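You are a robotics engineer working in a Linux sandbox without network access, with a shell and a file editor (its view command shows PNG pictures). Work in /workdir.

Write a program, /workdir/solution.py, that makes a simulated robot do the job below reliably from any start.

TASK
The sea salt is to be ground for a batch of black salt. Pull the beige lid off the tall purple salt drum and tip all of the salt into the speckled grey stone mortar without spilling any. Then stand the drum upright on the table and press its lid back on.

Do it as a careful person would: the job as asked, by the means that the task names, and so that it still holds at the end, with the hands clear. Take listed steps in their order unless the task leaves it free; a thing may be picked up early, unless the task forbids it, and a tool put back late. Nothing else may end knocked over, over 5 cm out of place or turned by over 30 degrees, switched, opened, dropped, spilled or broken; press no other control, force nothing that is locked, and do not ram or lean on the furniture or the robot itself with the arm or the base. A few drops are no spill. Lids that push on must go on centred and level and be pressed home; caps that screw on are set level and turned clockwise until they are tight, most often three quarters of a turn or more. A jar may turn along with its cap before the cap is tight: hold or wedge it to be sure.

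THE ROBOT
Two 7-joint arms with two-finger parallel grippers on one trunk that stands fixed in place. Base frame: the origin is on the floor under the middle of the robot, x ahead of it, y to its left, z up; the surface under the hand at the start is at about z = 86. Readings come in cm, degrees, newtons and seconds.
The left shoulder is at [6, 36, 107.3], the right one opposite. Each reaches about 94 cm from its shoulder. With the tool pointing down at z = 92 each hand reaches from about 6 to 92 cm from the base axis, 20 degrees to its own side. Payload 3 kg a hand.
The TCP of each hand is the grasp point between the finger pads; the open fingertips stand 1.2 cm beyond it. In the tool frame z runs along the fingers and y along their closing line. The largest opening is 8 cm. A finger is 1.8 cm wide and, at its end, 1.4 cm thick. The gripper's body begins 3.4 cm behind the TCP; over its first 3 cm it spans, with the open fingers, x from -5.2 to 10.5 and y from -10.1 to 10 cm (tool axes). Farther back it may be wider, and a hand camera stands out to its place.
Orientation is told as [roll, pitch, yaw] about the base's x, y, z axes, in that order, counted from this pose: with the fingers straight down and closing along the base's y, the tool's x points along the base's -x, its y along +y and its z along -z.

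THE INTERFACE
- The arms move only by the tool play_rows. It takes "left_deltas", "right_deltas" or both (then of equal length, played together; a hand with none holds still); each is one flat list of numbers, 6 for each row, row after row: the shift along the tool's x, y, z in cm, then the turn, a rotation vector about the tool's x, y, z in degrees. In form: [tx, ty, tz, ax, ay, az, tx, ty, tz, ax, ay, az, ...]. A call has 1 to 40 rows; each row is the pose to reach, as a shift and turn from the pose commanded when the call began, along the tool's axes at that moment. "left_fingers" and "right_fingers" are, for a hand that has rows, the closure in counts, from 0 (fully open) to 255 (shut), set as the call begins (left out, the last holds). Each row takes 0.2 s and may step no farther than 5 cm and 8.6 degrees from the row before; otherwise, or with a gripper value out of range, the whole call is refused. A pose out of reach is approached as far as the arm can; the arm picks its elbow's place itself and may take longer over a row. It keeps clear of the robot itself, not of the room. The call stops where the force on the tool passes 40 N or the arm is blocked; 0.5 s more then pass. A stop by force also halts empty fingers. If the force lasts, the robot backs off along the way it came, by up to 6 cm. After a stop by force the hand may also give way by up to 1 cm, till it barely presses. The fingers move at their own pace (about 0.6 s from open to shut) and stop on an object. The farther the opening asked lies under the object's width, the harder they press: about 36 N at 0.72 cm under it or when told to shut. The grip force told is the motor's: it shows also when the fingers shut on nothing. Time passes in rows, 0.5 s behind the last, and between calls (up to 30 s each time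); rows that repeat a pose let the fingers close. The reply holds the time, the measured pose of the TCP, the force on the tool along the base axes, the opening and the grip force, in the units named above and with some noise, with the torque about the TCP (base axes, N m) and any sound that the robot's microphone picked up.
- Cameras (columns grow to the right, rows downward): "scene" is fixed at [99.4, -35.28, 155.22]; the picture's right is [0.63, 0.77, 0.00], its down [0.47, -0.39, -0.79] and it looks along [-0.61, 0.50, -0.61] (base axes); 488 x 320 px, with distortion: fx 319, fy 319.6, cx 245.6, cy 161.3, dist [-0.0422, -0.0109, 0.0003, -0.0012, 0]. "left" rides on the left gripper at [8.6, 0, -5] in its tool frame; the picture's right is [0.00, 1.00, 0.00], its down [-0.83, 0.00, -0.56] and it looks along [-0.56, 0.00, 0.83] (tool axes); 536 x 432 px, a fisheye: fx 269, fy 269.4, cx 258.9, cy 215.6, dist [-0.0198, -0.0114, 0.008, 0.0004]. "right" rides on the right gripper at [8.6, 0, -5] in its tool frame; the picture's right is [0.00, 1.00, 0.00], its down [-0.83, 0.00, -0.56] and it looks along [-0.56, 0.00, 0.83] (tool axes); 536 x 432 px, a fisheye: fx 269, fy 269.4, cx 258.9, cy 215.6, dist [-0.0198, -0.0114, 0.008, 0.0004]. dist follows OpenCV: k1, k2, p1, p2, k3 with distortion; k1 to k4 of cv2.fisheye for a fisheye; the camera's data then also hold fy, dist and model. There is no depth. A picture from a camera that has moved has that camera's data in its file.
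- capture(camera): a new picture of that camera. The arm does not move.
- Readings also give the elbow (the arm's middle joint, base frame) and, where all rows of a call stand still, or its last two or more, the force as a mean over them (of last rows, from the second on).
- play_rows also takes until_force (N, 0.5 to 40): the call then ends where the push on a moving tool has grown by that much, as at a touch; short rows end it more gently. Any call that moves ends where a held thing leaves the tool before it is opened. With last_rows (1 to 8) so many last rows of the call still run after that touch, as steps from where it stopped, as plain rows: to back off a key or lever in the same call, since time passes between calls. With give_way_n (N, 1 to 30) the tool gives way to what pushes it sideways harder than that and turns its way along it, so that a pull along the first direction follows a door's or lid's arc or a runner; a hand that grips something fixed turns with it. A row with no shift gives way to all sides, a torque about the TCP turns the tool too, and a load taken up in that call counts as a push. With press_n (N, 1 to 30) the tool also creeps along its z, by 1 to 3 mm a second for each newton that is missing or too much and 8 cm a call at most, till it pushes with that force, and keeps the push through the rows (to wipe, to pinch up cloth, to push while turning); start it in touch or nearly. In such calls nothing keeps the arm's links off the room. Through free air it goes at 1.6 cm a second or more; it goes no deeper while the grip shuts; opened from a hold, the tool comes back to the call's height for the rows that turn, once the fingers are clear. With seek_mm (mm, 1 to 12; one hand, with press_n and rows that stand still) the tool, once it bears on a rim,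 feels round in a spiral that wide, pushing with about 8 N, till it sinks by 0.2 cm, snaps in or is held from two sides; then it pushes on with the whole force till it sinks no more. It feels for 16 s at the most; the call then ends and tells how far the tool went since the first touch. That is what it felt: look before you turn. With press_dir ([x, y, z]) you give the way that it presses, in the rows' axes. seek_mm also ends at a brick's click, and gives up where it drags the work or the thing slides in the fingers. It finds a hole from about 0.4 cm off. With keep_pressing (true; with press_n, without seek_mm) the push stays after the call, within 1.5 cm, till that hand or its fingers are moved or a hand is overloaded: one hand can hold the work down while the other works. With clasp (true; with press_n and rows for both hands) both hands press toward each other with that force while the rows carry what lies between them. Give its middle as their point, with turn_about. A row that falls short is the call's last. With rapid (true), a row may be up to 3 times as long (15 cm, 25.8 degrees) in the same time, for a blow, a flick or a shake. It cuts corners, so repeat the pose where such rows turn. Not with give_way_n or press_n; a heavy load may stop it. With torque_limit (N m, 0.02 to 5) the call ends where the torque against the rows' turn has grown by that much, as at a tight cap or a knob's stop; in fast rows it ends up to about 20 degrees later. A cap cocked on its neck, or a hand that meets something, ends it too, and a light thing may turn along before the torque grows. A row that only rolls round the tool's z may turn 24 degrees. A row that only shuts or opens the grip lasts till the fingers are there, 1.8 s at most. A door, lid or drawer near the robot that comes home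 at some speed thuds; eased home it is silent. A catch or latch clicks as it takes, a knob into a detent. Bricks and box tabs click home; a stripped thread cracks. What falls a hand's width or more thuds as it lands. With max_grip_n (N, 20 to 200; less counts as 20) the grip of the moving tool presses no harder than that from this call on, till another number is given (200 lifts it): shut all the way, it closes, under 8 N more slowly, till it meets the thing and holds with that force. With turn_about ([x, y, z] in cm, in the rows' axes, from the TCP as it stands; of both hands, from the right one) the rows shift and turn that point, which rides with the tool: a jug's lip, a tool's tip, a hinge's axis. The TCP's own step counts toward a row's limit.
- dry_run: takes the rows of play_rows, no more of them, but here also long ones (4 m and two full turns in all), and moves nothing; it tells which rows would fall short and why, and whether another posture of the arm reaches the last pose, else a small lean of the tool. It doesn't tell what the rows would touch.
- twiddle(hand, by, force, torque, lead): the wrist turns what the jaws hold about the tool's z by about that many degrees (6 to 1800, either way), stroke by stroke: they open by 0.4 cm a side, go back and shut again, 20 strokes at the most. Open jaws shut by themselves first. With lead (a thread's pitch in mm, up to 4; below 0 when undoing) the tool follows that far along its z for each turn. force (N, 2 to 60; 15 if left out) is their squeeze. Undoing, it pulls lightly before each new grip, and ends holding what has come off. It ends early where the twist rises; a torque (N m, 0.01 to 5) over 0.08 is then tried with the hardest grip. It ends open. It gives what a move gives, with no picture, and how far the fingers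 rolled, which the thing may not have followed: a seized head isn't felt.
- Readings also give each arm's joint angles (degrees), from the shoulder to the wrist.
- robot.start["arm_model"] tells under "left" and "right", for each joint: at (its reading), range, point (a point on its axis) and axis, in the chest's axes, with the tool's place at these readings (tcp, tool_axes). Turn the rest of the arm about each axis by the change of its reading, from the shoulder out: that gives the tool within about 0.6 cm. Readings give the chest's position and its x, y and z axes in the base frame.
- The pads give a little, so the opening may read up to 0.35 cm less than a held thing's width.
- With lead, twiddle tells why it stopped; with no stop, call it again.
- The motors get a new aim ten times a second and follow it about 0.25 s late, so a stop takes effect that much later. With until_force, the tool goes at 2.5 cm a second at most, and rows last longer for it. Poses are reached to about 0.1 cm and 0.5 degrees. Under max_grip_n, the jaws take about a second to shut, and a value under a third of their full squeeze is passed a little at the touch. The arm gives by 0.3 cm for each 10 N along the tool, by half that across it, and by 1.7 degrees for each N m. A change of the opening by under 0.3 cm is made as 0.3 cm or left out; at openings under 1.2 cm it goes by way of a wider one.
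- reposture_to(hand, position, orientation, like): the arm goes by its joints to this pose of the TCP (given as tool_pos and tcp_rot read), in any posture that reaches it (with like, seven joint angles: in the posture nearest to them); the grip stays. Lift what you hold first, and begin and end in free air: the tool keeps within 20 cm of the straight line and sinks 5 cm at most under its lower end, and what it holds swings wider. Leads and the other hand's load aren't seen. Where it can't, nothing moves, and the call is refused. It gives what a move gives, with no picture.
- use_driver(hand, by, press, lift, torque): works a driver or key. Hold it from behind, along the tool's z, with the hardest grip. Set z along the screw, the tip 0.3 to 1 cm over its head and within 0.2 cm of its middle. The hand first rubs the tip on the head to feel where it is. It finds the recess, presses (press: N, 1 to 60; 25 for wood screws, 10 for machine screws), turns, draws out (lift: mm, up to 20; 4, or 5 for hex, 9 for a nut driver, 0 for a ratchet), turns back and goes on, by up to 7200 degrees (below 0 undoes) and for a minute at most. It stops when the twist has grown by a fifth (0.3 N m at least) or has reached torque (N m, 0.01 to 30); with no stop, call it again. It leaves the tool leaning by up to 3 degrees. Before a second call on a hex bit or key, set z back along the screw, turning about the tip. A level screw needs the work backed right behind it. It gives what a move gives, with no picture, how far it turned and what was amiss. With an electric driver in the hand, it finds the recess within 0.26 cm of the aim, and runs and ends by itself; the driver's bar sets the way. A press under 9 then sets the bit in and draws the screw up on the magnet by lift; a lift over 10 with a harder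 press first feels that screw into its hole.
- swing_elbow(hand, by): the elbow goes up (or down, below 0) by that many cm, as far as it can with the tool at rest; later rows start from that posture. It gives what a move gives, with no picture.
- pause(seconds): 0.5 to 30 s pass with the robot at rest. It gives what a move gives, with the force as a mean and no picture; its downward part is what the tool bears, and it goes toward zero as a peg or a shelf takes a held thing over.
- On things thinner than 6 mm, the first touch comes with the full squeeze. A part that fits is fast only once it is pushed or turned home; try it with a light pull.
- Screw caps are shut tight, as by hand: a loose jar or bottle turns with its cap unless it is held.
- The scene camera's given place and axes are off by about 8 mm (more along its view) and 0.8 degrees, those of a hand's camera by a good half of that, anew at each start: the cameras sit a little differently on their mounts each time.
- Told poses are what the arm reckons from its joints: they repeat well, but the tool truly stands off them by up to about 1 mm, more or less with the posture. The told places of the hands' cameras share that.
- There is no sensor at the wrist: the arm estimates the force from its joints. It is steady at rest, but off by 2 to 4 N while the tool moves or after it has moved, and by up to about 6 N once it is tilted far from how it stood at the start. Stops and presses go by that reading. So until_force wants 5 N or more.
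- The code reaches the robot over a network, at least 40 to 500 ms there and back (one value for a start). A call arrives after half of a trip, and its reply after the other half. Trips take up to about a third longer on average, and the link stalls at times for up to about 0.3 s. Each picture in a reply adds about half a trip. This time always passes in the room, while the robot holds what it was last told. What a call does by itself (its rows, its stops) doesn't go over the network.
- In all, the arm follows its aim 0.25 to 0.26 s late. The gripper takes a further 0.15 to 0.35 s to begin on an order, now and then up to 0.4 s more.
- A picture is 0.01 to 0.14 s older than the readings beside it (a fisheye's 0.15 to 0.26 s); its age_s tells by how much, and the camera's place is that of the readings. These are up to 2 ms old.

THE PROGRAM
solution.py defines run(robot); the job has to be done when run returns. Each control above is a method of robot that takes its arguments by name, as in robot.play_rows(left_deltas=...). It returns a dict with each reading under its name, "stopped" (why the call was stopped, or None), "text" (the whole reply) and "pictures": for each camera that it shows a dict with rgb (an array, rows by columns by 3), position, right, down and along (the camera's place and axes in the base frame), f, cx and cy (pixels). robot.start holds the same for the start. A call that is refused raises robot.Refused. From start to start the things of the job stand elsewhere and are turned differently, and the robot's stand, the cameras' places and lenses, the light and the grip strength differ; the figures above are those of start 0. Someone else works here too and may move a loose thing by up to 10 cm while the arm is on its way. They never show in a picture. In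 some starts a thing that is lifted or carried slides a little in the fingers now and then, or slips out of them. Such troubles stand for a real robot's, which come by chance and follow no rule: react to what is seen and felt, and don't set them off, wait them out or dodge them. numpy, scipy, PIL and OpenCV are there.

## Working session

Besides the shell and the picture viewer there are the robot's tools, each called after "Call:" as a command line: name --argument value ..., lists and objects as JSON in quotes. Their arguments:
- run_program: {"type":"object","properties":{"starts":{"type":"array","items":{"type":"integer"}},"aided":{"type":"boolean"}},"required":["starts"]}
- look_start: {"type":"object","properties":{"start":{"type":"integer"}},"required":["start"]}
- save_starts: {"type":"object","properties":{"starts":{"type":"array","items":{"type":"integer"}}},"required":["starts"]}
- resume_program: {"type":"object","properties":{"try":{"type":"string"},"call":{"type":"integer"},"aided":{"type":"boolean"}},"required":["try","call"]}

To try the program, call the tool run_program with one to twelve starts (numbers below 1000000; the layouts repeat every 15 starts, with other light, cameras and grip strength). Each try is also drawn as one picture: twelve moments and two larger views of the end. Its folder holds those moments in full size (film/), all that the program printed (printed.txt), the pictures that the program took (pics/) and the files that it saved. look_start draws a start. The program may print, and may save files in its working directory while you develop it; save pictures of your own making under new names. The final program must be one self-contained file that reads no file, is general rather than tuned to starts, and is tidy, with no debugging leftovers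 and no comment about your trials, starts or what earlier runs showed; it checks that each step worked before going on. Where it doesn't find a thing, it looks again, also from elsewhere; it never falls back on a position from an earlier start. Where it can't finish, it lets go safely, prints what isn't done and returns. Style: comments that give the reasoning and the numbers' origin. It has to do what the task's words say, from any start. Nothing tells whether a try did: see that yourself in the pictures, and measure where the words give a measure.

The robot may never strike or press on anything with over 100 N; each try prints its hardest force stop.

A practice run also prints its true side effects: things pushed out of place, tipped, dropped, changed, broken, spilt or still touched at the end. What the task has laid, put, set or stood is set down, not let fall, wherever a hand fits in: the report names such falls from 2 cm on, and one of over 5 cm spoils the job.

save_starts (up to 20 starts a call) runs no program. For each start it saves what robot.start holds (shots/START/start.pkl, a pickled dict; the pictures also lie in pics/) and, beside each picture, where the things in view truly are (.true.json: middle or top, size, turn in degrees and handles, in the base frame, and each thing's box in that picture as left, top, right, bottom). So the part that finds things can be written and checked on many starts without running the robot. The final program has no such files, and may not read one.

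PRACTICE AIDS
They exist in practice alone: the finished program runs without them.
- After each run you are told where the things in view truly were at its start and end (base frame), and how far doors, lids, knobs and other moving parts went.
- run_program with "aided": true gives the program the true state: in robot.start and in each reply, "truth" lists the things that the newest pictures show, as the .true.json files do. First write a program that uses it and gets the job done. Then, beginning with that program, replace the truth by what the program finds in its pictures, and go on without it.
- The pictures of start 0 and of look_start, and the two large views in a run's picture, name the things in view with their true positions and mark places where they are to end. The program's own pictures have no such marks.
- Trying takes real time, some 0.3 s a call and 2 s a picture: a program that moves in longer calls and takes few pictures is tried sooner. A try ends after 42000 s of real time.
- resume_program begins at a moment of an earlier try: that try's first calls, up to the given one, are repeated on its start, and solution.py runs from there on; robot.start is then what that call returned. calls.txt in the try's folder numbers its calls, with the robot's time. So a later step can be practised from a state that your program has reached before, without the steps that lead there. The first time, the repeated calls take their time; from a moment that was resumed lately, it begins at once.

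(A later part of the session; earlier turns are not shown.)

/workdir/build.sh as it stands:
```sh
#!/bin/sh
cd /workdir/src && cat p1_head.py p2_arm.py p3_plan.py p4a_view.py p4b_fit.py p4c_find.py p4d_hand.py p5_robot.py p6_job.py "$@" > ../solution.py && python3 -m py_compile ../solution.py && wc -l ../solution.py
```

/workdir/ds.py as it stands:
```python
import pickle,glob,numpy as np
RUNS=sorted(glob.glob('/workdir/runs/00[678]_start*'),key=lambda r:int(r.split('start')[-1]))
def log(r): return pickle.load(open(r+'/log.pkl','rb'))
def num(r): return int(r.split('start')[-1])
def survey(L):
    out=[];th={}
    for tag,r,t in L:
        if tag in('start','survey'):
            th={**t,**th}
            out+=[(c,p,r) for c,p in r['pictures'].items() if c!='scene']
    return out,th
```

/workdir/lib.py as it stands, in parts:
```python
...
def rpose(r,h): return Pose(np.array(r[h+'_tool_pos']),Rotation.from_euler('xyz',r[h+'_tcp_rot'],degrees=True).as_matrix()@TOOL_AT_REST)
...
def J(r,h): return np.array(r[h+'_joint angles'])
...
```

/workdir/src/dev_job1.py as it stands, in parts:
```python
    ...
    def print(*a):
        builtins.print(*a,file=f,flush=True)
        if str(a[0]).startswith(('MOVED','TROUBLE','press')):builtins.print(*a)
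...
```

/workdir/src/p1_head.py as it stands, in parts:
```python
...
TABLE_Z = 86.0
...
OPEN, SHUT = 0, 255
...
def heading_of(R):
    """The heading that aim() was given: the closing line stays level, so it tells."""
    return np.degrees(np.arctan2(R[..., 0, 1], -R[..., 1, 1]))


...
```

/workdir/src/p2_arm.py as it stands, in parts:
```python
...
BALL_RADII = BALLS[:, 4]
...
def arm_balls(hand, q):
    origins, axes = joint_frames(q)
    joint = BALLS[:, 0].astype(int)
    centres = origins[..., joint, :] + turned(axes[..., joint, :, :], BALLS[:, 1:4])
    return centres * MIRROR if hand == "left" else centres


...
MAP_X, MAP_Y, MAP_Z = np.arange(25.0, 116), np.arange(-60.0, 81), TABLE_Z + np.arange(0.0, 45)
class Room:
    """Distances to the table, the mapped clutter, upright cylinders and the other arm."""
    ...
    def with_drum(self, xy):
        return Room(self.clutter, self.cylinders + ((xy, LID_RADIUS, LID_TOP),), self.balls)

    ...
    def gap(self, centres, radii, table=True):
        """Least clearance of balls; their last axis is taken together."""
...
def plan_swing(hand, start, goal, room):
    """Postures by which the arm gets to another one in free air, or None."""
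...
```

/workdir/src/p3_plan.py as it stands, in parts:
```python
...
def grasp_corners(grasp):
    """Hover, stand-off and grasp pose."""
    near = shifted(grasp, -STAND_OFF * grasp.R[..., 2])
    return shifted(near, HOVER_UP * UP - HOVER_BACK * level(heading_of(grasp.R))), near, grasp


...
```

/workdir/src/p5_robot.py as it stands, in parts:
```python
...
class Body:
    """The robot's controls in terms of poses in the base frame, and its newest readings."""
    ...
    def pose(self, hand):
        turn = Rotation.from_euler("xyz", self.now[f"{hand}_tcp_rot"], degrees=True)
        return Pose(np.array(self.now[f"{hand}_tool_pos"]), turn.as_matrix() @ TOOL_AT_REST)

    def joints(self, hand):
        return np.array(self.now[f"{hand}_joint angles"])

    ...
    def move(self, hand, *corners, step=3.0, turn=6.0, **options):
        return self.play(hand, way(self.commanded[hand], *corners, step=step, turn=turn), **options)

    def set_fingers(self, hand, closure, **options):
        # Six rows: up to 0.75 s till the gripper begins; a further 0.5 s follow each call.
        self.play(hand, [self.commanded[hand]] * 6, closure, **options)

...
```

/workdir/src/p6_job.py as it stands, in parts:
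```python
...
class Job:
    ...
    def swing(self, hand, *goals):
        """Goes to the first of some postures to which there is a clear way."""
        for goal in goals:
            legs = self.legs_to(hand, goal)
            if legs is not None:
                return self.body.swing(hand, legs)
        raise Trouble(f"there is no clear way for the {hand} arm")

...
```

Call:
run_program --starts '[8,34,37,44,45,46,47,48,49,50,51,52]' --aided true

```text
start 8: the program ran to its end; ended at 208 s after 123 calls; force stops 0; side effects: none; picture: runs/013_start8/film.png
truly, at the start (base frame, cm): salt drum middle [72.9, 6.7, 92.8], turned 61.0 degrees; mortar middle [56.4, 22.9, 90.5], turned -94.0 degrees; oak table top [81.2, -3.6, 86.0], turned -89.0 degrees; cauldron lid middle [89.6, -17.5, 104.0], turned -78.0 degrees; cauldron handle middle [85.5, -13.8, 99.3], turned to -0.0 degrees (shut 0.0, open 207.0); iron cauldron middle [89.6, -17.5, 94.3], turned -132.0 degrees; salt drum lid middle [72.9, 6.7, 99.6], turned 61.0 degrees
truly, at the end (base frame, cm): salt drum middle [60.9, -16.9, 92.8], turned 63.0 degrees; mortar middle [56.4, 22.9, 90.5], turned -94.0 degrees; oak table top [81.2, -3.6, 86.0], turned -89.0 degrees; salt drum lid middle [60.9, -16.9, 99.6], turned 62.0 degrees; cauldron lid middle [89.6, -17.5, 104.0], turned -78.0 degrees; cauldron handle middle [85.5, -13.8, 99.3], turned to -0.0 degrees (shut 0.0, open 207.0); iron cauldron middle [89.6, -17.5, 94.3], turned -132.0 degrees; tablespoon middle [90.3, -6.3, 86.9], turned -158.0 degrees; black salt jar lid middle [73.7, -63.8, 94.2], turned -100.0 degrees; black salt jar middle [73.7, -63.8, 90.2], turned -100.0 degrees
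truly, parts that move: cauldron handle turns from 0 (shut) to 207 (open) degrees: -0 at the start, -0 to -0 on the way, -0 at the end; grinder head turns from 0 (shut) to 360 (open) degrees: 0 at the start, 0 to 0 on the way, 0 at the end
The salt is in the mortar, and the drum stands shut.

start 34: the program ran to its end; ended at 249 s after 133 calls; force stops 0; side effects: none; picture: runs/013_start34/film.png
truly, at the start (base frame, cm): salt drum middle [95.1, 9.8, 92.8], turned 117.0 degrees; mortar middle [81.3, 34.8, 90.5], turned 42.0 degrees; oak table top [81.2, -8.6, 86.0], turned -89.0 degrees; cauldron handle middle [85.5, -18.8, 99.3], turned to -0.0 degrees (shut 0.0, open 207.0); cauldron lid middle [89.6, -22.5, 104.0], turned -78.0 degrees; iron cauldron middle [89.6, -22.5, 94.3], turned -132.0 degrees
truly, at the end (base frame, cm): salt drum middle [63.8, 10.0, 92.8], turned 141.0 degrees; mortar middle [81.3, 34.8, 90.5], turned 42.0 degrees; oak table top [81.2, -8.6, 86.0], turned -89.0 degrees; salt drum lid middle [63.8, 10.0, 99.6], turned 142.0 degrees; cauldron handle middle [85.5, -18.8, 99.3], turned to -0.0 degrees (shut 0.0, open 207.0); cauldron lid middle [89.6, -22.5, 104.0], turned -78.0 degrees; iron cauldron middle [89.6, -22.5, 94.3], turned -132.0 degrees; tablespoon middle [90.3, -11.2, 86.9], turned -158.0 degrees; charcoal tub lid middle [104.2, -16.9, 94.3], turned -112.0 degrees; charcoal tub middle [104.2, -16.9, 90.2], turned -112.0 degrees
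truly, parts that move: cauldron handle turns from 0 (shut) to 207 (open) degrees: -0 at the start, -0 to -0 on the way, -0 at the end; grinder head turns from 0 (shut) to 360 (open) degrees: 0 at the start, 0 to 0 on the way, 0 at the end
The salt is in the mortar, and the drum stands shut.

start 37: the program ran to its end; ended at 235 s after 129 calls; force stops 0; side effects: none; picture: runs/013_start37/film.png
truly, at the start (base frame, cm): salt drum middle [86.5, 9.7, 92.8], turned 159.0 degrees; mortar middle [69.0, 9.8, 90.5], turned 179.0 degrees; oak table top [76.2, -8.6, 86.0], turned -89.0 degrees; cauldron handle middle [80.5, -18.8, 99.3], turned to -0.0 degrees (shut 0.0, open 207.0); cauldron lid middle [84.6, -22.5, 104.0], turned -78.0 degrees; salt drum lid middle [86.5, 9.7, 99.6], turned 159.0 degrees; iron cauldron middle [84.6, -22.5, 94.3], turned -132.0 degrees
truly, at the end (base frame, cm): salt drum middle [51.9, 10.2, 92.8], turned -151.0 degrees; mortar middle [69.0, 9.8, 90.5], turned 179.0 degrees; oak table top [76.2, -8.6, 86.0], turned -89.0 degrees; salt drum lid middle [51.9, 10.2, 99.6], turned -151.0 degrees; cauldron handle middle [80.5, -18.8, 99.3], turned to -0.0 degrees (shut 0.0, open 207.0); cauldron lid middle [84.6, -22.5, 104.0], turned -78.0 degrees; iron cauldron middle [84.6, -22.5, 94.3], turned -132.0 degrees; tablespoon middle [85.3, -11.3, 86.9], turned -158.0 degrees
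truly, parts that move: cauldron handle turns from 0 (shut) to 207 (open) degrees: -0 at the start, -0 to -0 on the way, -0 at the end; grinder head turns from 0 (shut) to 360 (open) degrees: 0 at the start, 0 to 0 on the way, 0 at the end
The salt is in the mortar, and the drum stands shut.

start 44: the program ran to its end; ended at 219 s after 126 calls; force stops 0; side effects: none; picture: runs/013_start44/film.png
truly, at the start (base frame, cm): salt drum middle [63.4, -1.3, 92.8], turned -29.0 degrees; mortar middle [67.1, 33.6, 90.5], turned -28.0 degrees; oak table top [76.2, -8.6, 86.0], turned -89.0 degrees; cauldron lid middle [84.6, -22.5, 104.0], turned -78.0 degrees; cauldron handle middle [80.5, -18.8, 99.3], turned to -0.0 degrees (shut 0.0, open 207.0); salt drum lid middle [63.4, -1.3, 99.6], turned -29.0 degrees; iron cauldron middle [84.6, -22.5, 94.3], turned -132.0 degrees
truly, at the end (base frame, cm): salt drum middle [58.1, 1.0, 92.8], turned -29.0 degrees; mortar middle [67.1, 33.6, 90.5], turned -28.0 degrees; oak table top [76.2, -8.6, 86.0], turned -89.0 degrees; salt drum lid middle [58.1, 1.0, 99.6], turned -30.0 degrees; cauldron handle middle [80.5, -18.8, 99.3], turned to -0.0 degrees (shut 0.0, open 207.0); cauldron lid middle [84.6, -22.5, 104.0], turned -78.0 degrees; iron cauldron middle [84.6, -22.5, 94.3], turned -132.0 degrees; tablespoon middle [85.3, -11.3, 86.9], turned -158.0 degrees; charcoal tub lid middle [99.2, -16.9, 94.3], turned -112.0 degrees; charcoal tub middle [99.2, -16.9, 90.2], turned -112.0 degrees
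truly, parts that move: cauldron handle turns from 0 (shut) to 207 (open) degrees: -0 at the start, -0 to -0 on the way, -0 at the end; grinder head turns from 0 (shut) to 360 (open) degrees: 0 at the start, 0 to 0 on the way, 0 at the end
The salt is in the mortar, and the drum stands shut.

start 45: the program ran to its end; ended at 295 s after 169 calls; force stops 0; side effects: none; picture: runs/013_start45/film.png
truly, at the start (base frame, cm): salt drum middle [60.8, 11.5, 92.8], turned -99.0 degrees; mortar middle [57.4, 27.7, 90.5], turned -119.0 degrees; oak table top [71.2, -13.6, 86.0], turned -89.0 degrees; salt drum lid middle [60.8, 11.5, 99.6], turned -99.0 degrees; cauldron handle middle [75.5, -23.8, 99.3], turned to -0.0 degrees (shut 0.0, open 207.0)
truly, at the end (base frame, cm): salt drum middle [52.0, -1.5, 92.8], turned -89.0 degrees; mortar middle [57.4, 27.7, 90.5], turned -119.0 degrees; oak table top [71.2, -13.6, 86.0], turned -89.0 degrees; salt drum lid middle [49.9, -14.7, 86.3], turned -98.0 degrees; cauldron handle middle [75.5, -23.8, 99.3], turned to -0.0 degrees (shut 0.0, open 207.0); cauldron lid middle [79.6, -27.5, 104.0], turned -78.0 degrees
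truly, parts that move: cauldron handle turns from 0 (shut) to 207 (open) degrees: -0 at the start, -0 to -0 on the way, -0 at the end; grinder head turns from 0 (shut) to 360 (open) degrees: 0 at the start, 0 to 0 on the way, 0 at the end
Trouble: the left hand's move ended early: stopped in row 21 (left hand): the held thing left the tool; the commanded pose is now the measured one.
Trouble: the lid isn't on the drum.
Trouble: the lid isn't on the drum.
Trouble: the lid isn't on the drum.
Trouble: the lid isn't on the drum.
Not done: all the salt tipped into the mortar; the lid pressed home; the drum seen to stand upright.

start 46: the program ran to its end; ended at 370 s after 237 calls; force stops 0; side effects: none; picture: runs/013_start46/film.png
truly, at the start (base frame, cm): salt drum middle [69.3, 22.1, 92.8], turned 171.0 degrees; mortar middle [60.3, -0.4, 90.5], turned 174.0 degrees; oak table top [71.2, -8.6, 86.0], turned -89.0 degrees; salt drum lid middle [69.3, 22.1, 99.6], turned 171.0 degrees; cauldron handle middle [75.5, -18.8, 99.3], turned to -0.0 degrees (shut 0.0, open 207.0); cauldron lid middle [79.6, -22.5, 104.0], turned -78.0 degrees; iron cauldron middle [79.6, -22.5, 94.3], turned -132.0 degrees
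truly, at the end (base frame, cm): salt drum middle [52.0, 28.1, 92.8], turned 166.0 degrees; mortar middle [60.3, -0.4, 90.5], turned 174.0 degrees; oak table top [71.2, -8.6, 86.0], turned -89.0 degrees; salt drum lid middle [52.0, 28.1, 99.6], turned 166.0 degrees; cauldron handle middle [75.5, -18.8, 99.3], turned to -0.0 degrees (shut 0.0, open 207.0); tablespoon middle [80.3, -11.3, 86.9], turned -158.0 degrees; grinder head middle [96.5, 20.4, 97.6], turned to 0.0 degrees (shut 0.0, open 360.0); cauldron lid middle [79.6, -22.5, 104.0], turned -78.0 degrees; pepper grinder middle [96.5, 20.4, 91.0], turned -102.0 degrees; iron cauldron middle [79.6, -22.5, 94.3], turned -132.0 degrees
truly, parts that move: cauldron handle turns from 0 (shut) to 207 (open) degrees: -0 at the start, -0 to -0 on the way, -0 at the end; grinder head turns from 0 (shut) to 360 (open) degrees: 0 at the start, 0 to 0 on the way, 0 at the end
Trouble: the mortar now stands where this pour can't reach it.
The salt is in the mortar, and the drum stands shut.

start 47: the program ran to its end; ended at 197 s after 125 calls; force stops 0; side effects: none; picture: runs/013_start47/film.png
truly, at the start (base frame, cm): salt drum middle [59.6, -4.2, 92.8], turned 75.0 degrees; mortar middle [71.7, 19.6, 90.5], turned 140.0 degrees; oak table top [71.2, -8.6, 86.0], turned -89.0 degrees; cauldron lid middle [79.6, -22.5, 104.0], turned -78.0 degrees; cauldron handle middle [75.5, -18.8, 99.3], turned to -0.0 degrees (shut 0.0, open 207.0); salt drum lid middle [59.6, -4.2, 99.6], turned 75.0 degrees; iron cauldron middle [79.6, -22.5, 94.3], turned -132.0 degrees; tablespoon middle [80.3, -11.3, 86.9], turned -158.0 degrees
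truly, at the end (base frame, cm): salt drum middle [54.8, -2.1, 92.8], turned 74.0 degrees; mortar middle [71.7, 19.6, 90.5], turned 140.0 degrees; oak table top [71.2, -8.6, 86.0], turned -89.0 degrees; salt drum lid middle [54.8, -2.1, 99.6], turned 75.0 degrees; cauldron handle middle [75.5, -18.8, 99.3], turned to -0.0 degrees (shut 0.0, open 207.0); cauldron lid middle [79.6, -22.5, 104.0], turned -78.0 degrees; iron cauldron middle [79.6, -22.5, 94.3], turned -132.0 degrees; tablespoon middle [80.3, -11.3, 86.9], turned -158.0 degrees; charcoal tub lid middle [94.2, -16.9, 94.3], turned -112.0 degrees; charcoal tub middle [94.2, -16.9, 90.2], turned -112.0 degrees
truly, parts that move: cauldron handle turns from 0 (shut) to 207 (open) degrees: -0 at the start, -0 to -0 on the way, -0 at the end; grinder head turns from 0 (shut) to 360 (open) degrees: 0 at the start, 0 to 0 on the way, 0 at the end
The salt is in the mortar, and the drum stands shut.

start 48: the program ran to its end; ended at 211 s after 122 calls; force stops 0; side effects: none; picture: runs/013_start48/film.png
truly, at the start (base frame, cm): salt drum middle [71.8, 0.1, 92.8], turned 82.0 degrees; mortar middle [44.0, 6.3, 90.5], turned 0.0 degrees; oak table top [71.2, -8.6, 86.0], turned -89.0 degrees; salt drum lid middle [71.8, 0.1, 99.6], turned 82.0 degrees; cauldron handle middle [75.5, -18.8, 99.3], turned to -0.0 degrees (shut 0.0, open 207.0)
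truly, at the end (base frame, cm): salt drum middle [64.0, 9.2, 92.8], turned 77.0 degrees; mortar middle [44.0, 6.3, 90.5], turned 0.0 degrees; oak table top [71.2, -8.6, 86.0], turned -89.0 degrees; salt drum lid middle [64.0, 9.2, 99.6], turned 82.0 degrees; cauldron handle middle [75.5, -18.8, 99.3], turned to -0.0 degrees (shut 0.0, open 207.0); cauldron lid middle [79.6, -22.5, 104.0], turned -78.0 degrees; iron cauldron middle [79.6, -22.5, 94.3], turned -132.0 degrees; tablespoon middle [80.3, -11.3, 86.9], turned -158.0 degrees; charcoal tub lid middle [94.2, -16.9, 94.3], turned -112.0 degrees; grinder head middle [96.5, 20.4, 97.6], turned to 0.0 degrees (shut 0.0, open 360.0); pepper grinder middle [96.5, 20.4, 91.0], turned -102.0 degrees; glass ramekin middle [92.7, 30.2, 87.9], turned -90.0 degrees; charcoal tub middle [94.2, -16.9, 90.2], turned -112.0 degrees; teaspoon middle [93.9, 33.8, 89.7], turned -106.0 degrees; grinder cap middle [95.3, 9.0, 86.5], turned -90.0 degrees
truly, parts that move: cauldron handle turns from 0 (shut) to 207 (open) degrees: -0 at the start, -0 to -0 on the way, -0 at the end; grinder head turns from 0 (shut) to 360 (open) degrees: 0 at the start, 0 to 0 on the way, 0 at the end
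The salt is in the mortar, and the drum stands shut.

start 49: the program ran to its end; ended at 278 s after 152 calls; force stops 0; side effects: none; picture: runs/013_start49/film.png
truly, at the start (base frame, cm): salt drum middle [95.1, 9.8, 92.8], turned 117.0 degrees; mortar middle [81.3, 34.8, 90.5], turned 42.0 degrees; oak table top [81.2, -8.6, 86.0], turned -89.0 degrees
truly, at the end (base frame, cm): salt drum middle [62.9, 8.5, 92.8], turned 140.0 degrees; mortar middle [81.3, 34.8, 90.5], turned 42.0 degrees; oak table top [81.2, -8.6, 86.0], turned -89.0 degrees; salt drum lid middle [62.9, 8.5, 99.6], turned 138.0 degrees; cauldron handle middle [85.5, -18.8, 99.3], turned to -0.0 degrees (shut 0.0, open 207.0); cauldron lid middle [89.6, -22.5, 104.0], turned -78.0 degrees; iron cauldron middle [89.6, -22.5, 94.3], turned -132.0 degrees; tablespoon middle [90.3, -11.3, 86.9], turned -158.0 degrees; charcoal tub lid middle [104.2, -16.9, 94.3], turned -112.0 degrees; charcoal tub middle [104.2, -16.9, 90.2], turned -112.0 degrees
truly, parts that move: grinder head turns from 0 (shut) to 360 (open) degrees: 0 at the start, 0 to 0 on the way, 0 at the end; cauldron handle turns from 0 (shut) to 207 (open) degrees: -0 at the start, -0 to -0 on the way, -0 at the end
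Trouble: the drum doesn't stand where it stood.
The salt is in the mortar, and the drum stands shut.

start 50: the program ran to its end; ended at 214 s after 120 calls; force stops 0; side effects: none; picture: runs/013_start50/film.png
truly, at the start (base frame, cm): salt drum middle [85.7, 4.4, 92.8], turned -87.0 degrees; mortar middle [60.3, 24.8, 90.5], turned -140.0 degrees; oak table top [76.2, -3.6, 86.0], turned -89.0 degrees
truly, at the end (base frame, cm): salt drum middle [54.9, -4.7, 92.8], turned -90.0 degrees; mortar middle [60.3, 24.8, 90.5], turned -139.0 degrees; oak table top [76.2, -3.6, 86.0], turned -89.0 degrees; salt drum lid middle [54.9, -4.7, 99.6], turned -87.0 degrees; cauldron handle middle [80.5, -13.8, 99.3], turned to -0.0 degrees (shut 0.0, open 207.0); cauldron lid middle [84.6, -17.5, 104.0], turned -78.0 degrees; iron cauldron middle [84.6, -17.5, 94.3], turned -132.0 degrees; tablespoon middle [85.3, -6.2, 86.9], turned -158.0 degrees; charcoal tub lid middle [99.2, -11.9, 94.3], turned -112.0 degrees
truly, parts that move: cauldron handle turns from 0 (shut) to 207 (open) degrees: -0 at the start, -0 to -0 on the way, -0 at the end; grinder head turns from 0 (shut) to 360 (open) degrees: 0 at the start, 0 to 0 on the way, 0 at the end
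The salt is in the mortar, and the drum stands shut.

start 51: the program ran to its end; ended at 220 s after 130 calls; force stops 0; side effects: none; picture: runs/013_start51/film.png
truly, at the start (base frame, cm): salt drum middle [69.2, -3.6, 92.8], turned 112.0 degrees; mortar middle [69.5, 18.7, 90.5], turned -121.0 degrees; oak table top [76.2, -8.6, 86.0], turned -89.0 degrees; cauldron lid middle [84.6, -22.5, 104.0], turned -78.0 degrees; cauldron handle middle [80.5, -18.8, 99.3], turned to -0.0 degrees (shut 0.0, open 207.0); salt drum lid middle [69.2, -3.6, 99.6], turned 112.0 degrees
truly, at the end (base frame, cm): salt drum middle [51.7, 7.8, 92.8], turned 138.0 degrees; mortar middle [69.5, 18.7, 90.5], turned -121.0 degrees; oak table top [76.2, -8.6, 86.0], turned -89.0 degrees; salt drum lid middle [51.7, 7.8, 99.6], turned 138.0 degrees; cauldron handle middle [80.5, -18.8, 99.3], turned to -0.0 degrees (shut 0.0, open 207.0); cauldron lid middle [84.6, -22.5, 104.0], turned -78.0 degrees; iron cauldron middle [84.6, -22.5, 94.3], turned -132.0 degrees; tablespoon middle [85.3, -11.3, 86.9], turned -158.0 degrees
truly, parts that move: cauldron handle turns from 0 (shut) to 207 (open) degrees: -0 at the start, -0 to -0 on the way, -0 at the end; grinder head turns from 0 (shut) to 360 (open) degrees: 0 at the start, 0 to 0 on the way, 0 at the end
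The salt is in the mortar, and the drum stands shut.

start 52: the program ran to its end; ended at 271 s after 153 calls; force stops 0; side effects: none; picture: runs/013_start52/film.png
truly, at the start (base frame, cm): salt drum middle [86.5, 9.7, 92.8], turned 159.0 degrees; mortar middle [69.0, 9.8, 90.5], turned 179.0 degrees; oak table top [76.2, -8.6, 86.0], turned -89.0 degrees; cauldron lid middle [84.6, -22.5, 104.0], turned -78.0 degrees; cauldron handle middle [80.5, -18.8, 99.3], turned to -0.0 degrees (shut 0.0, open 207.0); iron cauldron middle [84.6, -22.5, 94.3], turned -132.0 degrees
truly, at the end (base frame, cm): salt drum middle [50.0, 11.9, 92.8], turned -142.0 degrees; mortar middle [69.0, 9.8, 90.5], turned 179.0 degrees; oak table top [76.2, -8.6, 86.0], turned -89.0 degrees; salt drum lid middle [50.0, 11.9, 99.6], turned -147.0 degrees; cauldron handle middle [80.5, -18.8, 99.3], turned to -0.0 degrees (shut 0.0, open 207.0); cauldron lid middle [84.6, -22.5, 104.0], turned -78.0 degrees; tablespoon middle [85.3, -11.3, 86.9], turned -158.0 degrees; iron cauldron middle [84.6, -22.5, 94.3], turned -132.0 degrees
truly, parts that move: cauldron handle turns from 0 (shut) to 207 (open) degrees: -0 at the start, -0 to -0 on the way, -0 at the end; grinder head turns from 0 (shut) to 360 (open) degrees: 0 at the start, 0 to 0 on the way, 0 at the end
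Trouble: the drum doesn't stand where it stood.
The salt is in the mortar, and the drum stands shut.
```

```bash
cd /workdir; for n in 45 46; do echo == $n; grep -vE "survey|plan_stations" runs/013_start$n/detail.txt | sed 's/do_round\///; s/empty_drum\///;s/take_drum\///; s/ mortar \[[^]]*\] 0//' | cut -c1-210 | head -42; done; grep -h has_lid runs/013_start45/detail.txt;  grep -h "survey locate" runs/013_start45/detail.txt
```

```text
== 45
  26.0 take_drum plan_fetch 0.3s (0.918 left P[-8.   -0.    0.25]r[-127.28   -0.   -127.28] 15.000 [  47.15   -2.13   -0.58  143.72 -113.     72.81  -34.89] ([52. -2.] -65.000 P[-8.   -0.    0.25]r[-127.28   -0
  42.1 #5 grasp [left] drum [60.8, 11.5, 92.8] 0 lid [60.8, 11.5, 99.6] 0 gaps 7.99 7.99
  43.5 #6 grasp [right] drum [60.8, 11.5, 92.8] 0 lid [60.8, 11.5, 99.6] 0 gaps 7.99 7.99
  43.5 grasp/find_drum fit 0.0s (P[60.94 11.4  86.  ]r[0. 0. 0.] 0.736)
  43.5 grasp/find_mortar locate 0.2s ([57.55 27.84] 0.591 0.830)
  51.4 #7 grasp [left] drum [60.8, 11.5, 92.8] 0 lid [60.8, 11.5, 99.6] 0 gaps 7.99 7.99
  51.4 grasp/find_drum fit 0.0s (P[60.73 11.35 86.  ]r[0. 0. 0.] 0.780)
  57.8 #8 lift_drum/check_grip [left] drum [60.8, 11.4, 95.3] 0 in left [-1.21  0.01  0.34] lid [60.8, 11.4, 102.1] 0 gaps 6.41 7.99
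  57.8 lift_drum/check_grip measure_grip 0.3s (P[-8.03  0.    0.39]r[-127.79   -0.   -126.76] 0.630)
  67.4 #9 stand_drum/lower_drum/check_grip [left] drum [52.0, -2.0, 95.3] 1 in left [-1.21  0.    0.3 ] lid [52.1, -2.0, 102.0] 1 gaps 6.41 7.99
  67.4 stand_drum/lower_drum/check_grip measure_grip 0.3s (P[-8.08  0.    0.3 ]r[-127.24   -0.   -127.32] 0.616)
  71.8 stand_drum/lower_drum/move/play play_rows stopped in row 11 (left hand): the force on the tool changed by as much as was asked; the   [-1.7  0.9  1. ] [0.6 2.2 1.5]
  73.0 #10 stand_drum/lower_drum/check_grip [left] drum [52.0, -2.0, 92.8] 0 in left [-1.23 -0.02  0.28] lid [52.1, -2.0, 99.6] 0 gaps 6.41 7.99
  73.0 stand_drum/lower_drum/check_grip measure_grip 0.3s (P[-8.11  0.    0.26]r[-127.06   -0.   -127.5 ] 0.611)
  89.2 #11 grasp [left] drum [52.0, -2.0, 92.8] 0 lid [52.0, -2.0, 99.6] 0 gaps 7.99 7.99
  90.5 #12 grasp [right] drum [52.0, -2.0, 92.8] 0 lid [52.0, -2.0, 99.6] 0 gaps 7.99 7.99
  90.5 grasp/find_drum fit 0.0s (P[52.15 -2.16 86.  ]r[0. 0. 0.] 0.648)
  90.5 grasp/find_mortar locate 0.2s ([57.35 27.73] 0.544 0.000)
  98.5 #13 grasp [left] drum [52.0, -2.0, 92.8] 0 lid [52.0, -2.0, 99.6] 0 gaps 7.99 7.99
  98.5 grasp/find_drum fit 0.0s (P[51.94 -1.84 86.  ]r[0. 0. 0.] 0.663)
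 114.5 pull_lid/move/play play_rows None heard: pop [-1.3  0.4  3.4] [1.  0.4 1.2]
 120.1 #14 peek [right] drum [52.0, -2.0, 92.8] 0 lid [55.0, -8.4, 102.6] 0 in right [ 0.09  0.01 -0.14] gaps 6.41 6.98
 120.1 peek fit 0.0s (P[52.12 -2.01 86.07]r[0. 0. 0.] 0.895)
 120.1 pour plan_wait 0.1s (0 (0.751 0 -46.000 -30.000))
 125.8 #15 pour/lift_drum/check_grip [left] drum [52.0, -2.0, 104.3] 0 in left [-1.19 -0.03  0.46] lid [58.0, -14.7, 102.6] 0 in right [ 0.08  0.03 -0.2 ] gaps 6.41 6.98
 125.8 pour/lift_drum/check_grip measure_grip 0.3s (P[-8.05  0.    0.47]r[-127.62   -0.   -126.94] 0.669)
 134.9 #16 pour/aim_pour/check_grip [left] drum [53.7, 42.7, 102.7] 60 in left [-1.25  0.04  0.45] lid [58.0, -14.7, 102.6] 0 in right [ 0.07  0.03 -0.21] gaps 6.41 6.98
 134.9 pour/aim_pour/check_grip measure_grip 0.4s (P[-8.11  0.    0.46]r[-127.61   -0.   -126.95] 0.726)
 134.9 pour/aim_pour/find_mortar locate 0.1s ([57.5  27.51] 0.888 0.869)
 140.2 #17 pour/aim_pour/check_grip [left] drum [55.4, 36.2, 100.3] 85 in left [-1.22 -0.04  0.45] lid [58.0, -14.7, 102.6] 0 in right [ 0.08  0.03 -0.2 ] gaps 6.37 6.98
 140.2 pour/aim_pour/check_grip measure_grip 0.3s (P[-8.11  0.    0.55]r[-127.87   -0.   -126.68] 0.726)
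 140.2 pour/aim_pour/find_mortar locate 0.1s ([57.32 27.85] 0.844 0.745)
 167.7 stand_drum/lower_drum/move/play play_rows stopped in row 21 (left hand): the held thing left the tool; the commanded pose is now the heard: thud [-0.9 -0.7 -1. ] [0.5 0.9 1.3]
 178.9 put_in_order/lay_lid_down/move/play play_rows stopped in row 6 (right hand): the force on the tool changed by as much as was asked; the   [-1.6 -0.7  0.5] [0.4 0.3 1.4]
== 46
  24.0 take_drum plan_fetch 0.5s (0.975 left P[-8.   -0.    0.25]r[-127.28   -0.   -127.28] -65.000 [-28.43  13.05  17.15 125.01  97.39  78.27  41.29] ([61. 25.] -65.000 P[-8.   -0.    0.25]r[-127.28   -0.   -1
  35.5 #5 grasp [left] drum [69.3, 22.1, 92.8] 0 lid [69.3, 22.1, 99.6] 0 gaps 7.99 7.99
  36.7 #6 grasp [right] drum [69.3, 22.1, 92.8] 0 lid [69.3, 22.1, 99.6] 0 gaps 7.99 7.99
  36.7 grasp/find_drum fit 0.0s (P[69.17 22.28 86.  ]r[0. 0. 0.] 0.760)
  36.7 grasp/find_mortar locate 0.1s ([60.4  -0.33] 0.557 0.604)
  44.3 #7 grasp [left] drum [69.3, 22.1, 92.8] 0 lid [69.3, 22.1, 99.6] 0 gaps 7.99 7.99
  44.3 grasp/find_drum fit 0.0s (P[69.08 22.35 86.  ]r[0. 0. 0.] 0.773)
  51.8 #8 lift_drum/check_grip [left] drum [69.2, 22.0, 95.2] 0 in left [-1.25 -0.01  0.64] lid [69.2, 22.0, 102.0] 0 gaps 6.34 7.99
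  51.8 lift_drum/check_grip measure_grip 0.3s (P[-8.16  0.    0.33]r[-126.96   -0.   -127.6 ] 0.622)
  58.1 #9 stand_drum/lower_drum/check_grip [left] drum [61.2, 24.8, 95.4] 0 in left [-1.27 -0.09  0.63] lid [61.1, 24.8, 102.2] 0 gaps 6.34 7.99
  58.1 stand_drum/lower_drum/check_grip measure_grip 0.3s (P[-8.12  0.    0.38]r[127.28  -0.   127.28] 0.617)
  62.1 stand_drum/lower_drum/move/play play_rows stopped in row 11 (left hand): the force on the tool changed by as much as was asked; the   [-2.8 -0.5 -0.6] [-1.8 -1.4  0. ]
  63.2 #10 stand_drum/lower_drum/check_grip [left] drum [61.2, 24.6, 92.8] 0 in left [-1.2  -0.    0.77] lid [61.2, 24.6, 99.6] 0 gaps 6.3 7.99
  63.2 stand_drum/lower_drum/check_grip measure_grip 0.3s (P[-8.01  0.    0.51]r[127.33  -0.   127.22] 0.620)
  70.3 #11 grasp [left] drum [61.2, 24.6, 92.8] 0 lid [61.2, 24.6, 99.6] 0 gaps 7.99 7.99
  71.4 #12 grasp [right] drum [61.2, 24.6, 92.8] 0 lid [61.2, 24.6, 99.6] 0 gaps 7.99 7.99
  71.4 grasp/find_drum fit 0.0s (P[61.06 24.77 86.  ]r[0. 0. 0.] 0.751)
  71.4 grasp/find_mortar locate 0.1s ([60.33 -0.37] 0.535 0.578)
  79.0 #13 grasp [left] drum [61.2, 24.6, 92.8] 0 lid [61.2, 24.6, 99.6] 0 gaps 7.99 7.99
  79.0 grasp/find_drum fit 0.0s (P[60.94 24.88 86.  ]r[0. 0. 0.] 0.766)
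  98.7 pull_lid/move/play play_rows None heard: pop [-4.1 -0.5  0.5] [-0.1 -0.6 -2.6]
 104.0 #14 peek [right] drum [61.1, 24.6, 92.8] 0 lid [64.0, 18.2, 102.6] 0 in right [ 0.08 -0.04 -0.25] gaps 6.3 6.91
 104.0 peek fit 0.0s (P[61.17 24.64 86.08]r[0. 0. 0.] 0.935)
 104.0 pour plan_wait 0.2s (3 (0.745 0 -106.000 -30.000))
 112.2 #15 pour/lift_drum/check_grip [left] drum [61.1, 24.6, 99.8] 0 in left [-5.66 -0.04  0.58] lid [56.2, -14.8, 114.6] 0 in right [ 0.04 -0.02 -0.22] gaps 6.3 6.91
 112.2 pour/lift_drum/check_grip measure_grip 0.3s (P[-12.49   0.     0.48]r[-128.39   -0.   -126.16] 0.671)
 118.8 #16 pour/aim_pour/check_grip [left] drum [71.6, 10.1, 102.7] 61 in left [-5.68 -0.15  0.51] lid [56.2, -14.8, 114.6] 0 in right [ 0.04 -0.02 -0.22] gaps 6.3 6.91
 118.8 pour/aim_pour/check_grip measure_grip 0.1s (P[-12.58   0.     0.6 ]r[-128.39   -0.   -126.16] 0.876)
 118.8 pour/aim_pour/find_mortar locate 0.1s ([60.25 -0.36] 0.853 0.918)
 125.8 #17 put_in_order/stand_drum/lower_drum/check_grip [left] drum [61.0, 24.8, 104.4] 1 in left [-5.7  -0.06  0.58] lid [56.2, -14.8, 114.6] 0 in right [ 0.04 -0.02 -0.23] gaps 6.3 6.91
 125.8 put_in_order/stand_drum/lower_drum/check_grip measure_grip 0.1s (P[-12.52   0.     0.52]r[-128.39   -0.   -126.16] 0.862)
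 133.3 put_in_order/stand_drum/lower_drum/move/play play_rows stopped in row 15 (left hand): the force on the tool changed by as much as was asked; the   [-3.3 -1.   0.3] [-0.8 -1.6 -1. ]
 134.4 #18 put_in_order/stand_drum/lower_drum/check_grip [left] drum [61.0, 24.7, 92.9] 1 in left [-5.39  0.03  0.56] lid [56.2, -14.8, 114.6] 0 in right [ 0.04 -0.02 -0.23] gaps 6.3 6.91
 134.4 put_in_order/stand_drum/lower_drum/check_grip measure_grip 0.1s (P[-12.24   0.     0.47]r[-128.39   -0.   -126.16] 0.851)
 146.4 #19 put_in_order/shut_if_held/shut_drum/peek [right] drum [61.0, 24.9, 92.8] 0 lid [64.0, 18.2, 102.6] 0 in right [ 0.02 -0.08 -0.23] gaps 6.3 6.91
 146.4 put_in_order/shut_if_held/shut_drum/peek fit 0.0s (P[61.03 24.92 86.06]r[0. 0. 0.] 0.926)
 149.3 #20 put_in_order/shut_if_held/shut_drum/press_lid [right] drum [61.0, 24.9, 92.8] 0 lid [61.1, 24.7, 101.5] 0 in right [ 0.08 -0.03 -0.22] gaps 6.3 6.91
 149.3 put_in_order/shut_if_held/shut_drum/press_lid measure_lid 0.0s (P[ 0.13  0.08 -0.28]r[ 78.99 124.    26.1 ] 0.879)
 161.1 put_in_order/shut_if_held/shut_drum/press_lid/move/play play_rows None heard: snap [-3.2 -0.6 -0.5] [-1.9  2.2 17.2]
 196.7 take_drum plan_fetch 0.3s (0.975 left P[-8.   -0.    0.25]r[-127.28   -0.   -127.28] -65.000 [-49.19   2.29  30.66 139.16  94.3   85.05  38.62] ([52. 28.] -65.000 P[-8.   -0.    0.25]r[-127.28   -0.   -1
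 208.6 #25 grasp [left] drum [61.0, 24.9, 92.8] 0 lid [61.0, 24.9, 99.6] 0 gaps 7.99 7.99
 209.8 #26 grasp [right] drum [61.0, 24.9, 92.8] 0 lid [61.0, 24.9, 99.6] 0 gaps 7.99 7.99
 212.2 do_round/survey has_lid 0.0s False
 237.7 do_round/survey has_lid 0.0s False
 267.9 do_round/survey has_lid 0.0s False
 295.2 do_round/survey has_lid 0.0s False
  26.0 do_round/survey locate 0.6s ([60.97 11.48] 0.634 0.696)
  26.0 do_round/survey locate 1.0s ([57.45 27.71] 0.841 0.899)
 212.2 do_round/survey locate 0.4s ([52.14 -1.47] 0.672 0.601)
 212.2 do_round/survey locate 0.6s ([57.4  27.67] 0.851 0.941)
 237.7 do_round/survey locate 0.4s ([52.03 -1.44] 0.668 0.601)
 237.7 do_round/survey locate 0.5s ([57.42 27.73] 0.814 0.922)
 267.9 do_round/survey locate 0.4s ([52.08 -1.43] 0.668 0.613)
 267.9 do_round/survey locate 0.6s ([57.47 27.66] 0.785 0.921)
 295.2 do_round/survey locate 0.4s ([52.13 -1.51] 0.639 0.583)
 295.2 do_round/survey locate 0.6s ([57.46 27.71] 0.855 0.941)
```

```bash
cd /workdir && for n in 49 52; do echo == $n; grep -vE "survey|plan_stations" runs/013_start$n/detail.txt | sed 's/do_round\///; s/empty_drum\///;s/take_drum\///; s/ mortar \[[^]]*\] 0//' | cut -c1-190 | head -19; done
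```

```text
== 49
  28.9 take_drum plan_fetch 1.0s (0.540 left P[-9.42 -0.    7.65]r[-159.66   -0.    -83.11] -15.000 [  18.56   35.23   -2.67   82.98   -2.07    6.85 -175.9 ] ([64. 10.] -65.000 P[-8.   -0.  
  48.2 #5 grasp [left] drum [95.1, 9.8, 92.8] 0 lid [95.1, 9.8, 99.6] 0 gaps 7.99 7.99
  49.9 #6 grasp [right] drum [95.1, 9.8, 92.8] 0 lid [95.1, 9.8, 99.6] 0 gaps 7.99 7.99
  49.9 grasp/find_drum fit 0.0s (P[94.9   9.71 86.  ]r[0. 0. 0.] 0.596)
  49.9 grasp/find_mortar locate 0.1s ([81.25 34.76] 0.542 0.868)
  58.4 #7 grasp [left] drum [95.1, 9.8, 92.8] 0 lid [95.1, 9.8, 99.6] 0 gaps 7.99 7.99
  58.4 grasp/find_drum fit 0.0s (P[95.01  9.68 86.  ]r[0. 0. 0.] 0.872)
  65.7 #8 lift_drum/check_grip [left] drum [95.1, 9.7, 95.3] 1 in left [-3.78 -0.06  3.84] lid [95.1, 9.7, 102.1] 1 in left [ 1.79 -0.06 -0.06] gaps 6.33 7.99
  65.7 lift_drum/check_grip measure_grip 0.1s (P[-9.33  0.    7.59]r[-159.66   -0.    -83.11] 0.857)
  82.0 #9 stand_drum/lower_drum/check_grip [left] drum [63.8, 10.0, 95.1] 4 in left [-4.1  -0.02  3.61] lid [64.2, 10.1, 101.9] 4 in left [ 1.7  -0.03  0.04] gaps 6.29 7.99
  82.0 stand_drum/lower_drum/check_grip measure_grip 0.1s (P[-9.52  0.    7.72]r[-159.66   -0.    -83.11] 0.749)
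  86.6 stand_drum/lower_drum/move/play play_rows stopped in row 10 (left hand): the force on the tool changed by as much as was asked; the   [1.3 1.7 0.7] [-3.2 -0.4  2. ]
  87.9 #10 stand_drum/lower_drum/check_grip [left] drum [63.8, 10.0, 93.0] 4 in left [-4.07 -0.05  3.57] lid [64.2, 10.1, 99.7] 4 in left [ 1.66 -0.06  0.07] gaps 6.29 7.99
  87.9 stand_drum/lower_drum/check_grip measure_grip 0.1s (P[-9.48  0.    7.72]r[-159.66   -0.    -83.11] 0.734)
 104.7 #11 grasp [left] drum [63.0, 8.4, 92.8] 0 lid [63.0, 8.4, 99.6] 0 gaps 7.99 7.99
 106.5 #12 grasp [right] drum [63.0, 8.4, 92.8] 0 lid [63.0, 8.4, 99.6] 0 gaps 7.99 7.99
 106.5 grasp/find_drum fit 0.0s (P[62.97  8.59 86.  ]r[0. 0. 0.] 0.705)
 139.5 #17 grasp [left] drum [63.0, 8.4, 92.8] 0 lid [63.0, 8.4, 99.6] 0 gaps 7.99 7.99
 141.3 #18 grasp [right] drum [63.0, 8.4, 92.8] 0 lid [63.0, 8.4, 99.6] 0 gaps 7.99 7.99
== 52
  27.9 take_drum plan_fetch 0.6s (0.875 left P[-7.33 -0.    9.73]r[-169.14   -0.    -61.56] -30.000 [ -25.57   31.1    49.54   93.43  -24.98   27.31 -180.33] ([52. 10.] -65.000 P[-8.   -0.  
  47.8 #5 grasp [left] drum [86.5, 9.7, 92.8] 0 lid [86.5, 9.7, 99.6] 0 gaps 8.01 8.01
  49.3 #6 grasp [right] drum [86.5, 9.7, 92.8] 0 lid [86.5, 9.7, 99.6] 0 gaps 8.01 8.01
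  49.3 grasp/find_drum fit 0.0s (P[86.49  9.59 86.  ]r[0. 0. 0.] 0.852)
  49.3 grasp/find_mortar locate 0.2s ([68.76  9.66] 0.816 0.900)
  57.4 #7 grasp [left] drum [86.5, 9.7, 92.8] 0 lid [86.5, 9.7, 99.6] 0 gaps 8.01 8.01
  57.4 grasp/find_drum fit 0.0s (P[86.35  9.6  86.  ]r[0. 0. 0.] 0.828)
  65.7 #8 lift_drum/check_grip [left] drum [86.4, 9.6, 104.3] 1 in left [-2.9  -0.06  4.52] lid [86.4, 9.5, 111.0] 1 in left [ 1.43  0.03 -0.59] gaps 6.4 8.01
  65.7 lift_drum/check_grip measure_grip 0.1s (P[-7.3   0.    9.66]r[-169.14   -0.    -61.56] 0.826)
  82.9 #9 stand_drum/lower_drum/check_grip [left] drum [52.2, 10.2, 104.2] 1 in left [-2.77 -0.09  4.69] lid [52.3, 10.1, 111.0] 1 in left [ 1.64  0.01 -0.49] gaps 6.34 8.01
  82.9 stand_drum/lower_drum/check_grip measure_grip 0.1s (P[-7.24  0.    9.8 ]r[-169.14   -0.    -61.56] 0.765)
  90.9 stand_drum/lower_drum/move/play play_rows stopped in row 14 (left hand): the force on the tool changed by as much as was asked; the   [-1.1  1.7  0.3] [ 0.7 -0.2  2.5]
  92.1 #10 stand_drum/lower_drum/check_grip [left] drum [52.1, 10.1, 92.8] 0 in left [-2.82 -0.04  4.7 ] lid [52.2, 10.1, 99.6] 0 in left [ 1.64 -0.02 -0.43] gaps 6.34 8.01
  92.1 stand_drum/lower_drum/check_grip measure_grip 0.1s (P[-7.23  0.    9.82]r[-169.14   -0.    -61.56] 0.779)
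 104.8 #11 grasp [left] drum [50.3, 11.8, 92.8] 0 lid [50.3, 11.8, 99.6] 0 gaps 8.01 8.01
 106.3 #12 grasp [right] drum [50.3, 11.8, 92.8] 0 lid [50.3, 11.8, 99.6] 0 gaps 8.01 8.01
 106.3 grasp/find_drum fit 0.0s (P[50.16 11.94 86.  ]r[0. 0. 0.] 0.644)
 138.9 #17 grasp [left] drum [50.3, 11.8, 92.8] 0 lid [50.3, 11.8, 99.6] 0 gaps 8.01 8.01
 140.3 #18 grasp [right] drum [50.3, 11.8, 92.8] 0 lid [50.3, 11.8, 99.6] 0 gaps 8.01 8.01
```

```bash
cd /workdir && awk '$2>85 && $2<108' runs/013_start52/calls.txt | tr '\n' ';'; echo; awk '$2>80 && $2<108' runs/013_start49/calls.txt | tr '\n' ';'; python3 - <<'E'
from lib import *
for run in('runs/013_start52','runs/013_start49'):
    L=log(run)
    for k in(10,11): print(L[k][0],J(L[k][1],'left'),L[k][1]['left_tool_pos'],heading_of(rpose(L[k][1],'left').R))
E
cat > src/dev_t.py <<'E'

def run(robot):
    np.set_printoptions(precision=1, suppress=True)
    b = Body(robot)
    def show(tag):
        t = {x['name']: x for x in robot.capture(camera='scene').get('truth', [])}
        d = t.get('salt drum', {})
        print(tag, d.get('centre'), d.get('tilt'), b.pose('left').p, b.joints('left'), b.now['left_finger_gap'])
    show('start'); c = grasp_corners(b.commanded['left'])
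    b.set_fingers('left', OPEN); show('open')
    b.move('left', *c[1::-1]); show('retreat')
E
./build.sh dev_t.py
```

```text
47 87.3 s play_rows;48 90.9 s play_rows;49 92.1 s pause;50 92.3 s capture;51 94.8 s play_rows;52 96.6 s play_rows;53 98.3 s reposture_to;54 100.2 s reposture_to;55 101.9 s reposture_to;56 103.6 s reposture_to;57 104.8 s pause;58 105.0 s capture;59 106.3 s pause;60 106.5 s capture;
42 80.7 s play_rows;43 82.0 s pause;44 82.3 s capture;45 83.8 s play_rows;46 86.6 s play_rows;47 87.9 s pause;48 88.2 s capture;49 91.2 s play_rows;50 93.2 s play_rows;51 95.0 s reposture_to;52 96.6 s reposture_to;53 98.2 s reposture_to;54 99.9 s reposture_to;55 101.7 s reposture_to;56 103.4 s reposture_to;57 104.7 s pause;58 105.0 s capture;59 106.5 s pause;60 106.7 s capture;do_round/take_drum/stand_drum/lower_drum/check_grip [ -3.   -2.2  37.7 140.2 -65.2  34.2 -71.3] [51.29, 9.75, 98.21] 20.064545807006972
do_round/take_drum/grasp [ 47.5 -20.5 -42.8 157.1 109.1  61.   29.2] [48.52, 17.45, 106.96] -65.00000000000001
do_round/take_drum/stand_drum/lower_drum/check_grip [  99.8   46.5  -71.   133.9   16.9   -7.7 -136.7] [63.22, 9.86, 98.38] 9.953953701191736
do_round/take_drum/grasp [ 44.    4.9 -42.  136.9 113.5  75.7  37.2] [60.53, 17.52, 106.97] -65.09991968003949
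1562 ../solution.py
```

Call:
resume_program --try "runs/013_start52" --call 50 --aided true

```text
start 52: the program ran to its end; ended at 98 s after 5 calls; force stops 0; side effects: none; picture: runs/014_start52/film.png
truly, at the start (base frame, cm): salt drum middle [86.5, 9.7, 92.8], turned 159.0 degrees; mortar middle [69.0, 9.8, 90.5], turned 179.0 degrees; oak table top [76.2, -8.6, 86.0], turned -89.0 degrees; cauldron lid middle [84.6, -22.5, 104.0], turned -78.0 degrees; cauldron handle middle [80.5, -18.8, 99.3], turned to -0.0 degrees (shut 0.0, open 207.0); iron cauldron middle [84.6, -22.5, 94.3], turned -132.0 degrees
truly, at the end (base frame, cm): salt drum middle [52.1, 10.1, 92.8], turned -156.0 degrees; mortar middle [69.0, 9.8, 90.5], turned 179.0 degrees; oak table top [76.2, -8.6, 86.0], turned -89.0 degrees; salt drum lid middle [52.1, 10.1, 99.6], turned -156.0 degrees; cauldron handle middle [80.5, -18.8, 99.3], turned to -0.0 degrees (shut 0.0, open 207.0); cauldron lid middle [84.6, -22.5, 104.0], turned -78.0 degrees
truly, parts that move: cauldron handle turns from 0 (shut) to 207 (open) degrees: -0 at the start, -0 to -0 on the way, -0 at the end; grinder head turns from 0 (shut) to 360 (open) degrees: 0 at the start, 0 to 0 on the way, 0 at the end
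start [52.1, 10.1, 92.8] 0 [51.3  9.7 98.2] [ -3.   -2.2  37.7 140.2 -65.2  34.2 -71.3] 6.34
open [52.1, 10.1, 92.8] 0 [51.3  9.7 98.2] [ -3.   -2.2  37.6 140.2 -64.8  34.  -71.7] 8.01
retreat [52.1, 10.1, 92.8] 0 [ 44.8   7.4 113.5] [ 11.8 -25.7  31.1 140.2 -30.8  46.6 -99.1] 8.01
```

```bash
cd /workdir && cat > src/dev_t.py <<'E'

def run(robot):
    np.set_printoptions(precision=1, suppress=True)
    b = Body(robot)
    def show(tag):
        t = {x['name']: x for x in robot.capture(camera='scene').get('truth', [])}
        d = t.get('salt drum', {})
        print(tag, d.get('centre'), d.get('tilt'), b.pose('left').p, b.joints('left'))
    show('start')
    goal = np.array([47.5, -20.5, -42.8, 157.1, 109.1, 61., 29.2])
    room = Room(np.zeros((len(MAP_X), len(MAP_Y), 1)) + MAP_Z - TABLE_Z + 1, [((69, 9.8), 6.7, 9)]).with_drum((52.1, 10.1))
    q0 = b.joints('left')
    for q in plan_swing('left', q0, goal, room):
        print('gap', room.gap(arm_balls('left', np.linspace(q0, q, 5)), BALL_RADII)); q0 = q
        b.swing('left', [q]); show(q)
E
./build.sh dev_t.py
```

```text
1566 ../solution.py
```

Call:
resume_program --try "runs/013_start52" --call 52 --aided true

```text
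start 52: the program ran to its end; ended at 105 s after 9 calls; force stops 0; side effects: none; picture: runs/015_start52/film.png
truly, at the start (base frame, cm): salt drum middle [86.5, 9.7, 92.8], turned 159.0 degrees; mortar middle [69.0, 9.8, 90.5], turned 179.0 degrees; oak table top [76.2, -8.6, 86.0], turned -89.0 degrees; cauldron lid middle [84.6, -22.5, 104.0], turned -78.0 degrees; cauldron handle middle [80.5, -18.8, 99.3], turned to -0.0 degrees (shut 0.0, open 207.0); iron cauldron middle [84.6, -22.5, 94.3], turned -132.0 degrees
truly, at the end (base frame, cm): salt drum middle [50.3, 11.8, 92.8], turned -148.0 degrees; mortar middle [69.0, 9.8, 90.5], turned 179.0 degrees; oak table top [76.2, -8.6, 86.0], turned -89.0 degrees; salt drum lid middle [50.3, 11.8, 99.6], turned -148.0 degrees; cauldron handle middle [80.5, -18.8, 99.3], turned to -0.0 degrees (shut 0.0, open 207.0); cauldron lid middle [84.6, -22.5, 104.0], turned -78.0 degrees
truly, parts that move: cauldron handle turns from 0 (shut) to 207 (open) degrees: -0 at the start, -0 to -0 on the way, -0 at the end
start [50.3, 11.8, 92.8] 0 [ 44.8   7.4 113.5] [ 11.8 -25.8  31.  140.2 -30.7  46.6 -99.2]
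gap [13.3 11.8 10.4  9.   7.6]
[ 20.7 -24.5  12.6 144.4   4.2  50.2 -67.1] [50.3, 11.8, 92.8] 0 [ 42.9  11.9 108.2] [ 21.1 -24.4  12.1 144.3   4.2  50.4 -66.6]
gap [7.6 6.3 5.6 5.4 5.8]
[ 29.7 -23.1  -5.9 148.6  39.2  53.8 -35. ] [50.3, 11.8, 92.8] 0 [ 41.   12.2 105.7] [ 29.1 -23.1  -5.4 148.6  39.4  54.  -35. ]
gap [5.8 6.5 7.2 7.7 8. ]
[ 38.6 -21.8 -24.3 152.9  74.1  57.4  -2.9] [50.3, 11.8, 92.8] 0 [ 43.   12.5 106.5] [ 37.9 -21.7 -23.7 153.   74.7  57.6  -3.1]
gap [8.  8.  7.9 7.6 7.8]
[ 47.5 -20.5 -42.8 157.1 109.1  61.   29.2] [50.3, 11.8, 92.8] 0 [ 48.6  17.5 107. ] [ 45.1 -19.8 -40.7 157.1 109.2  62.   29.8]
```

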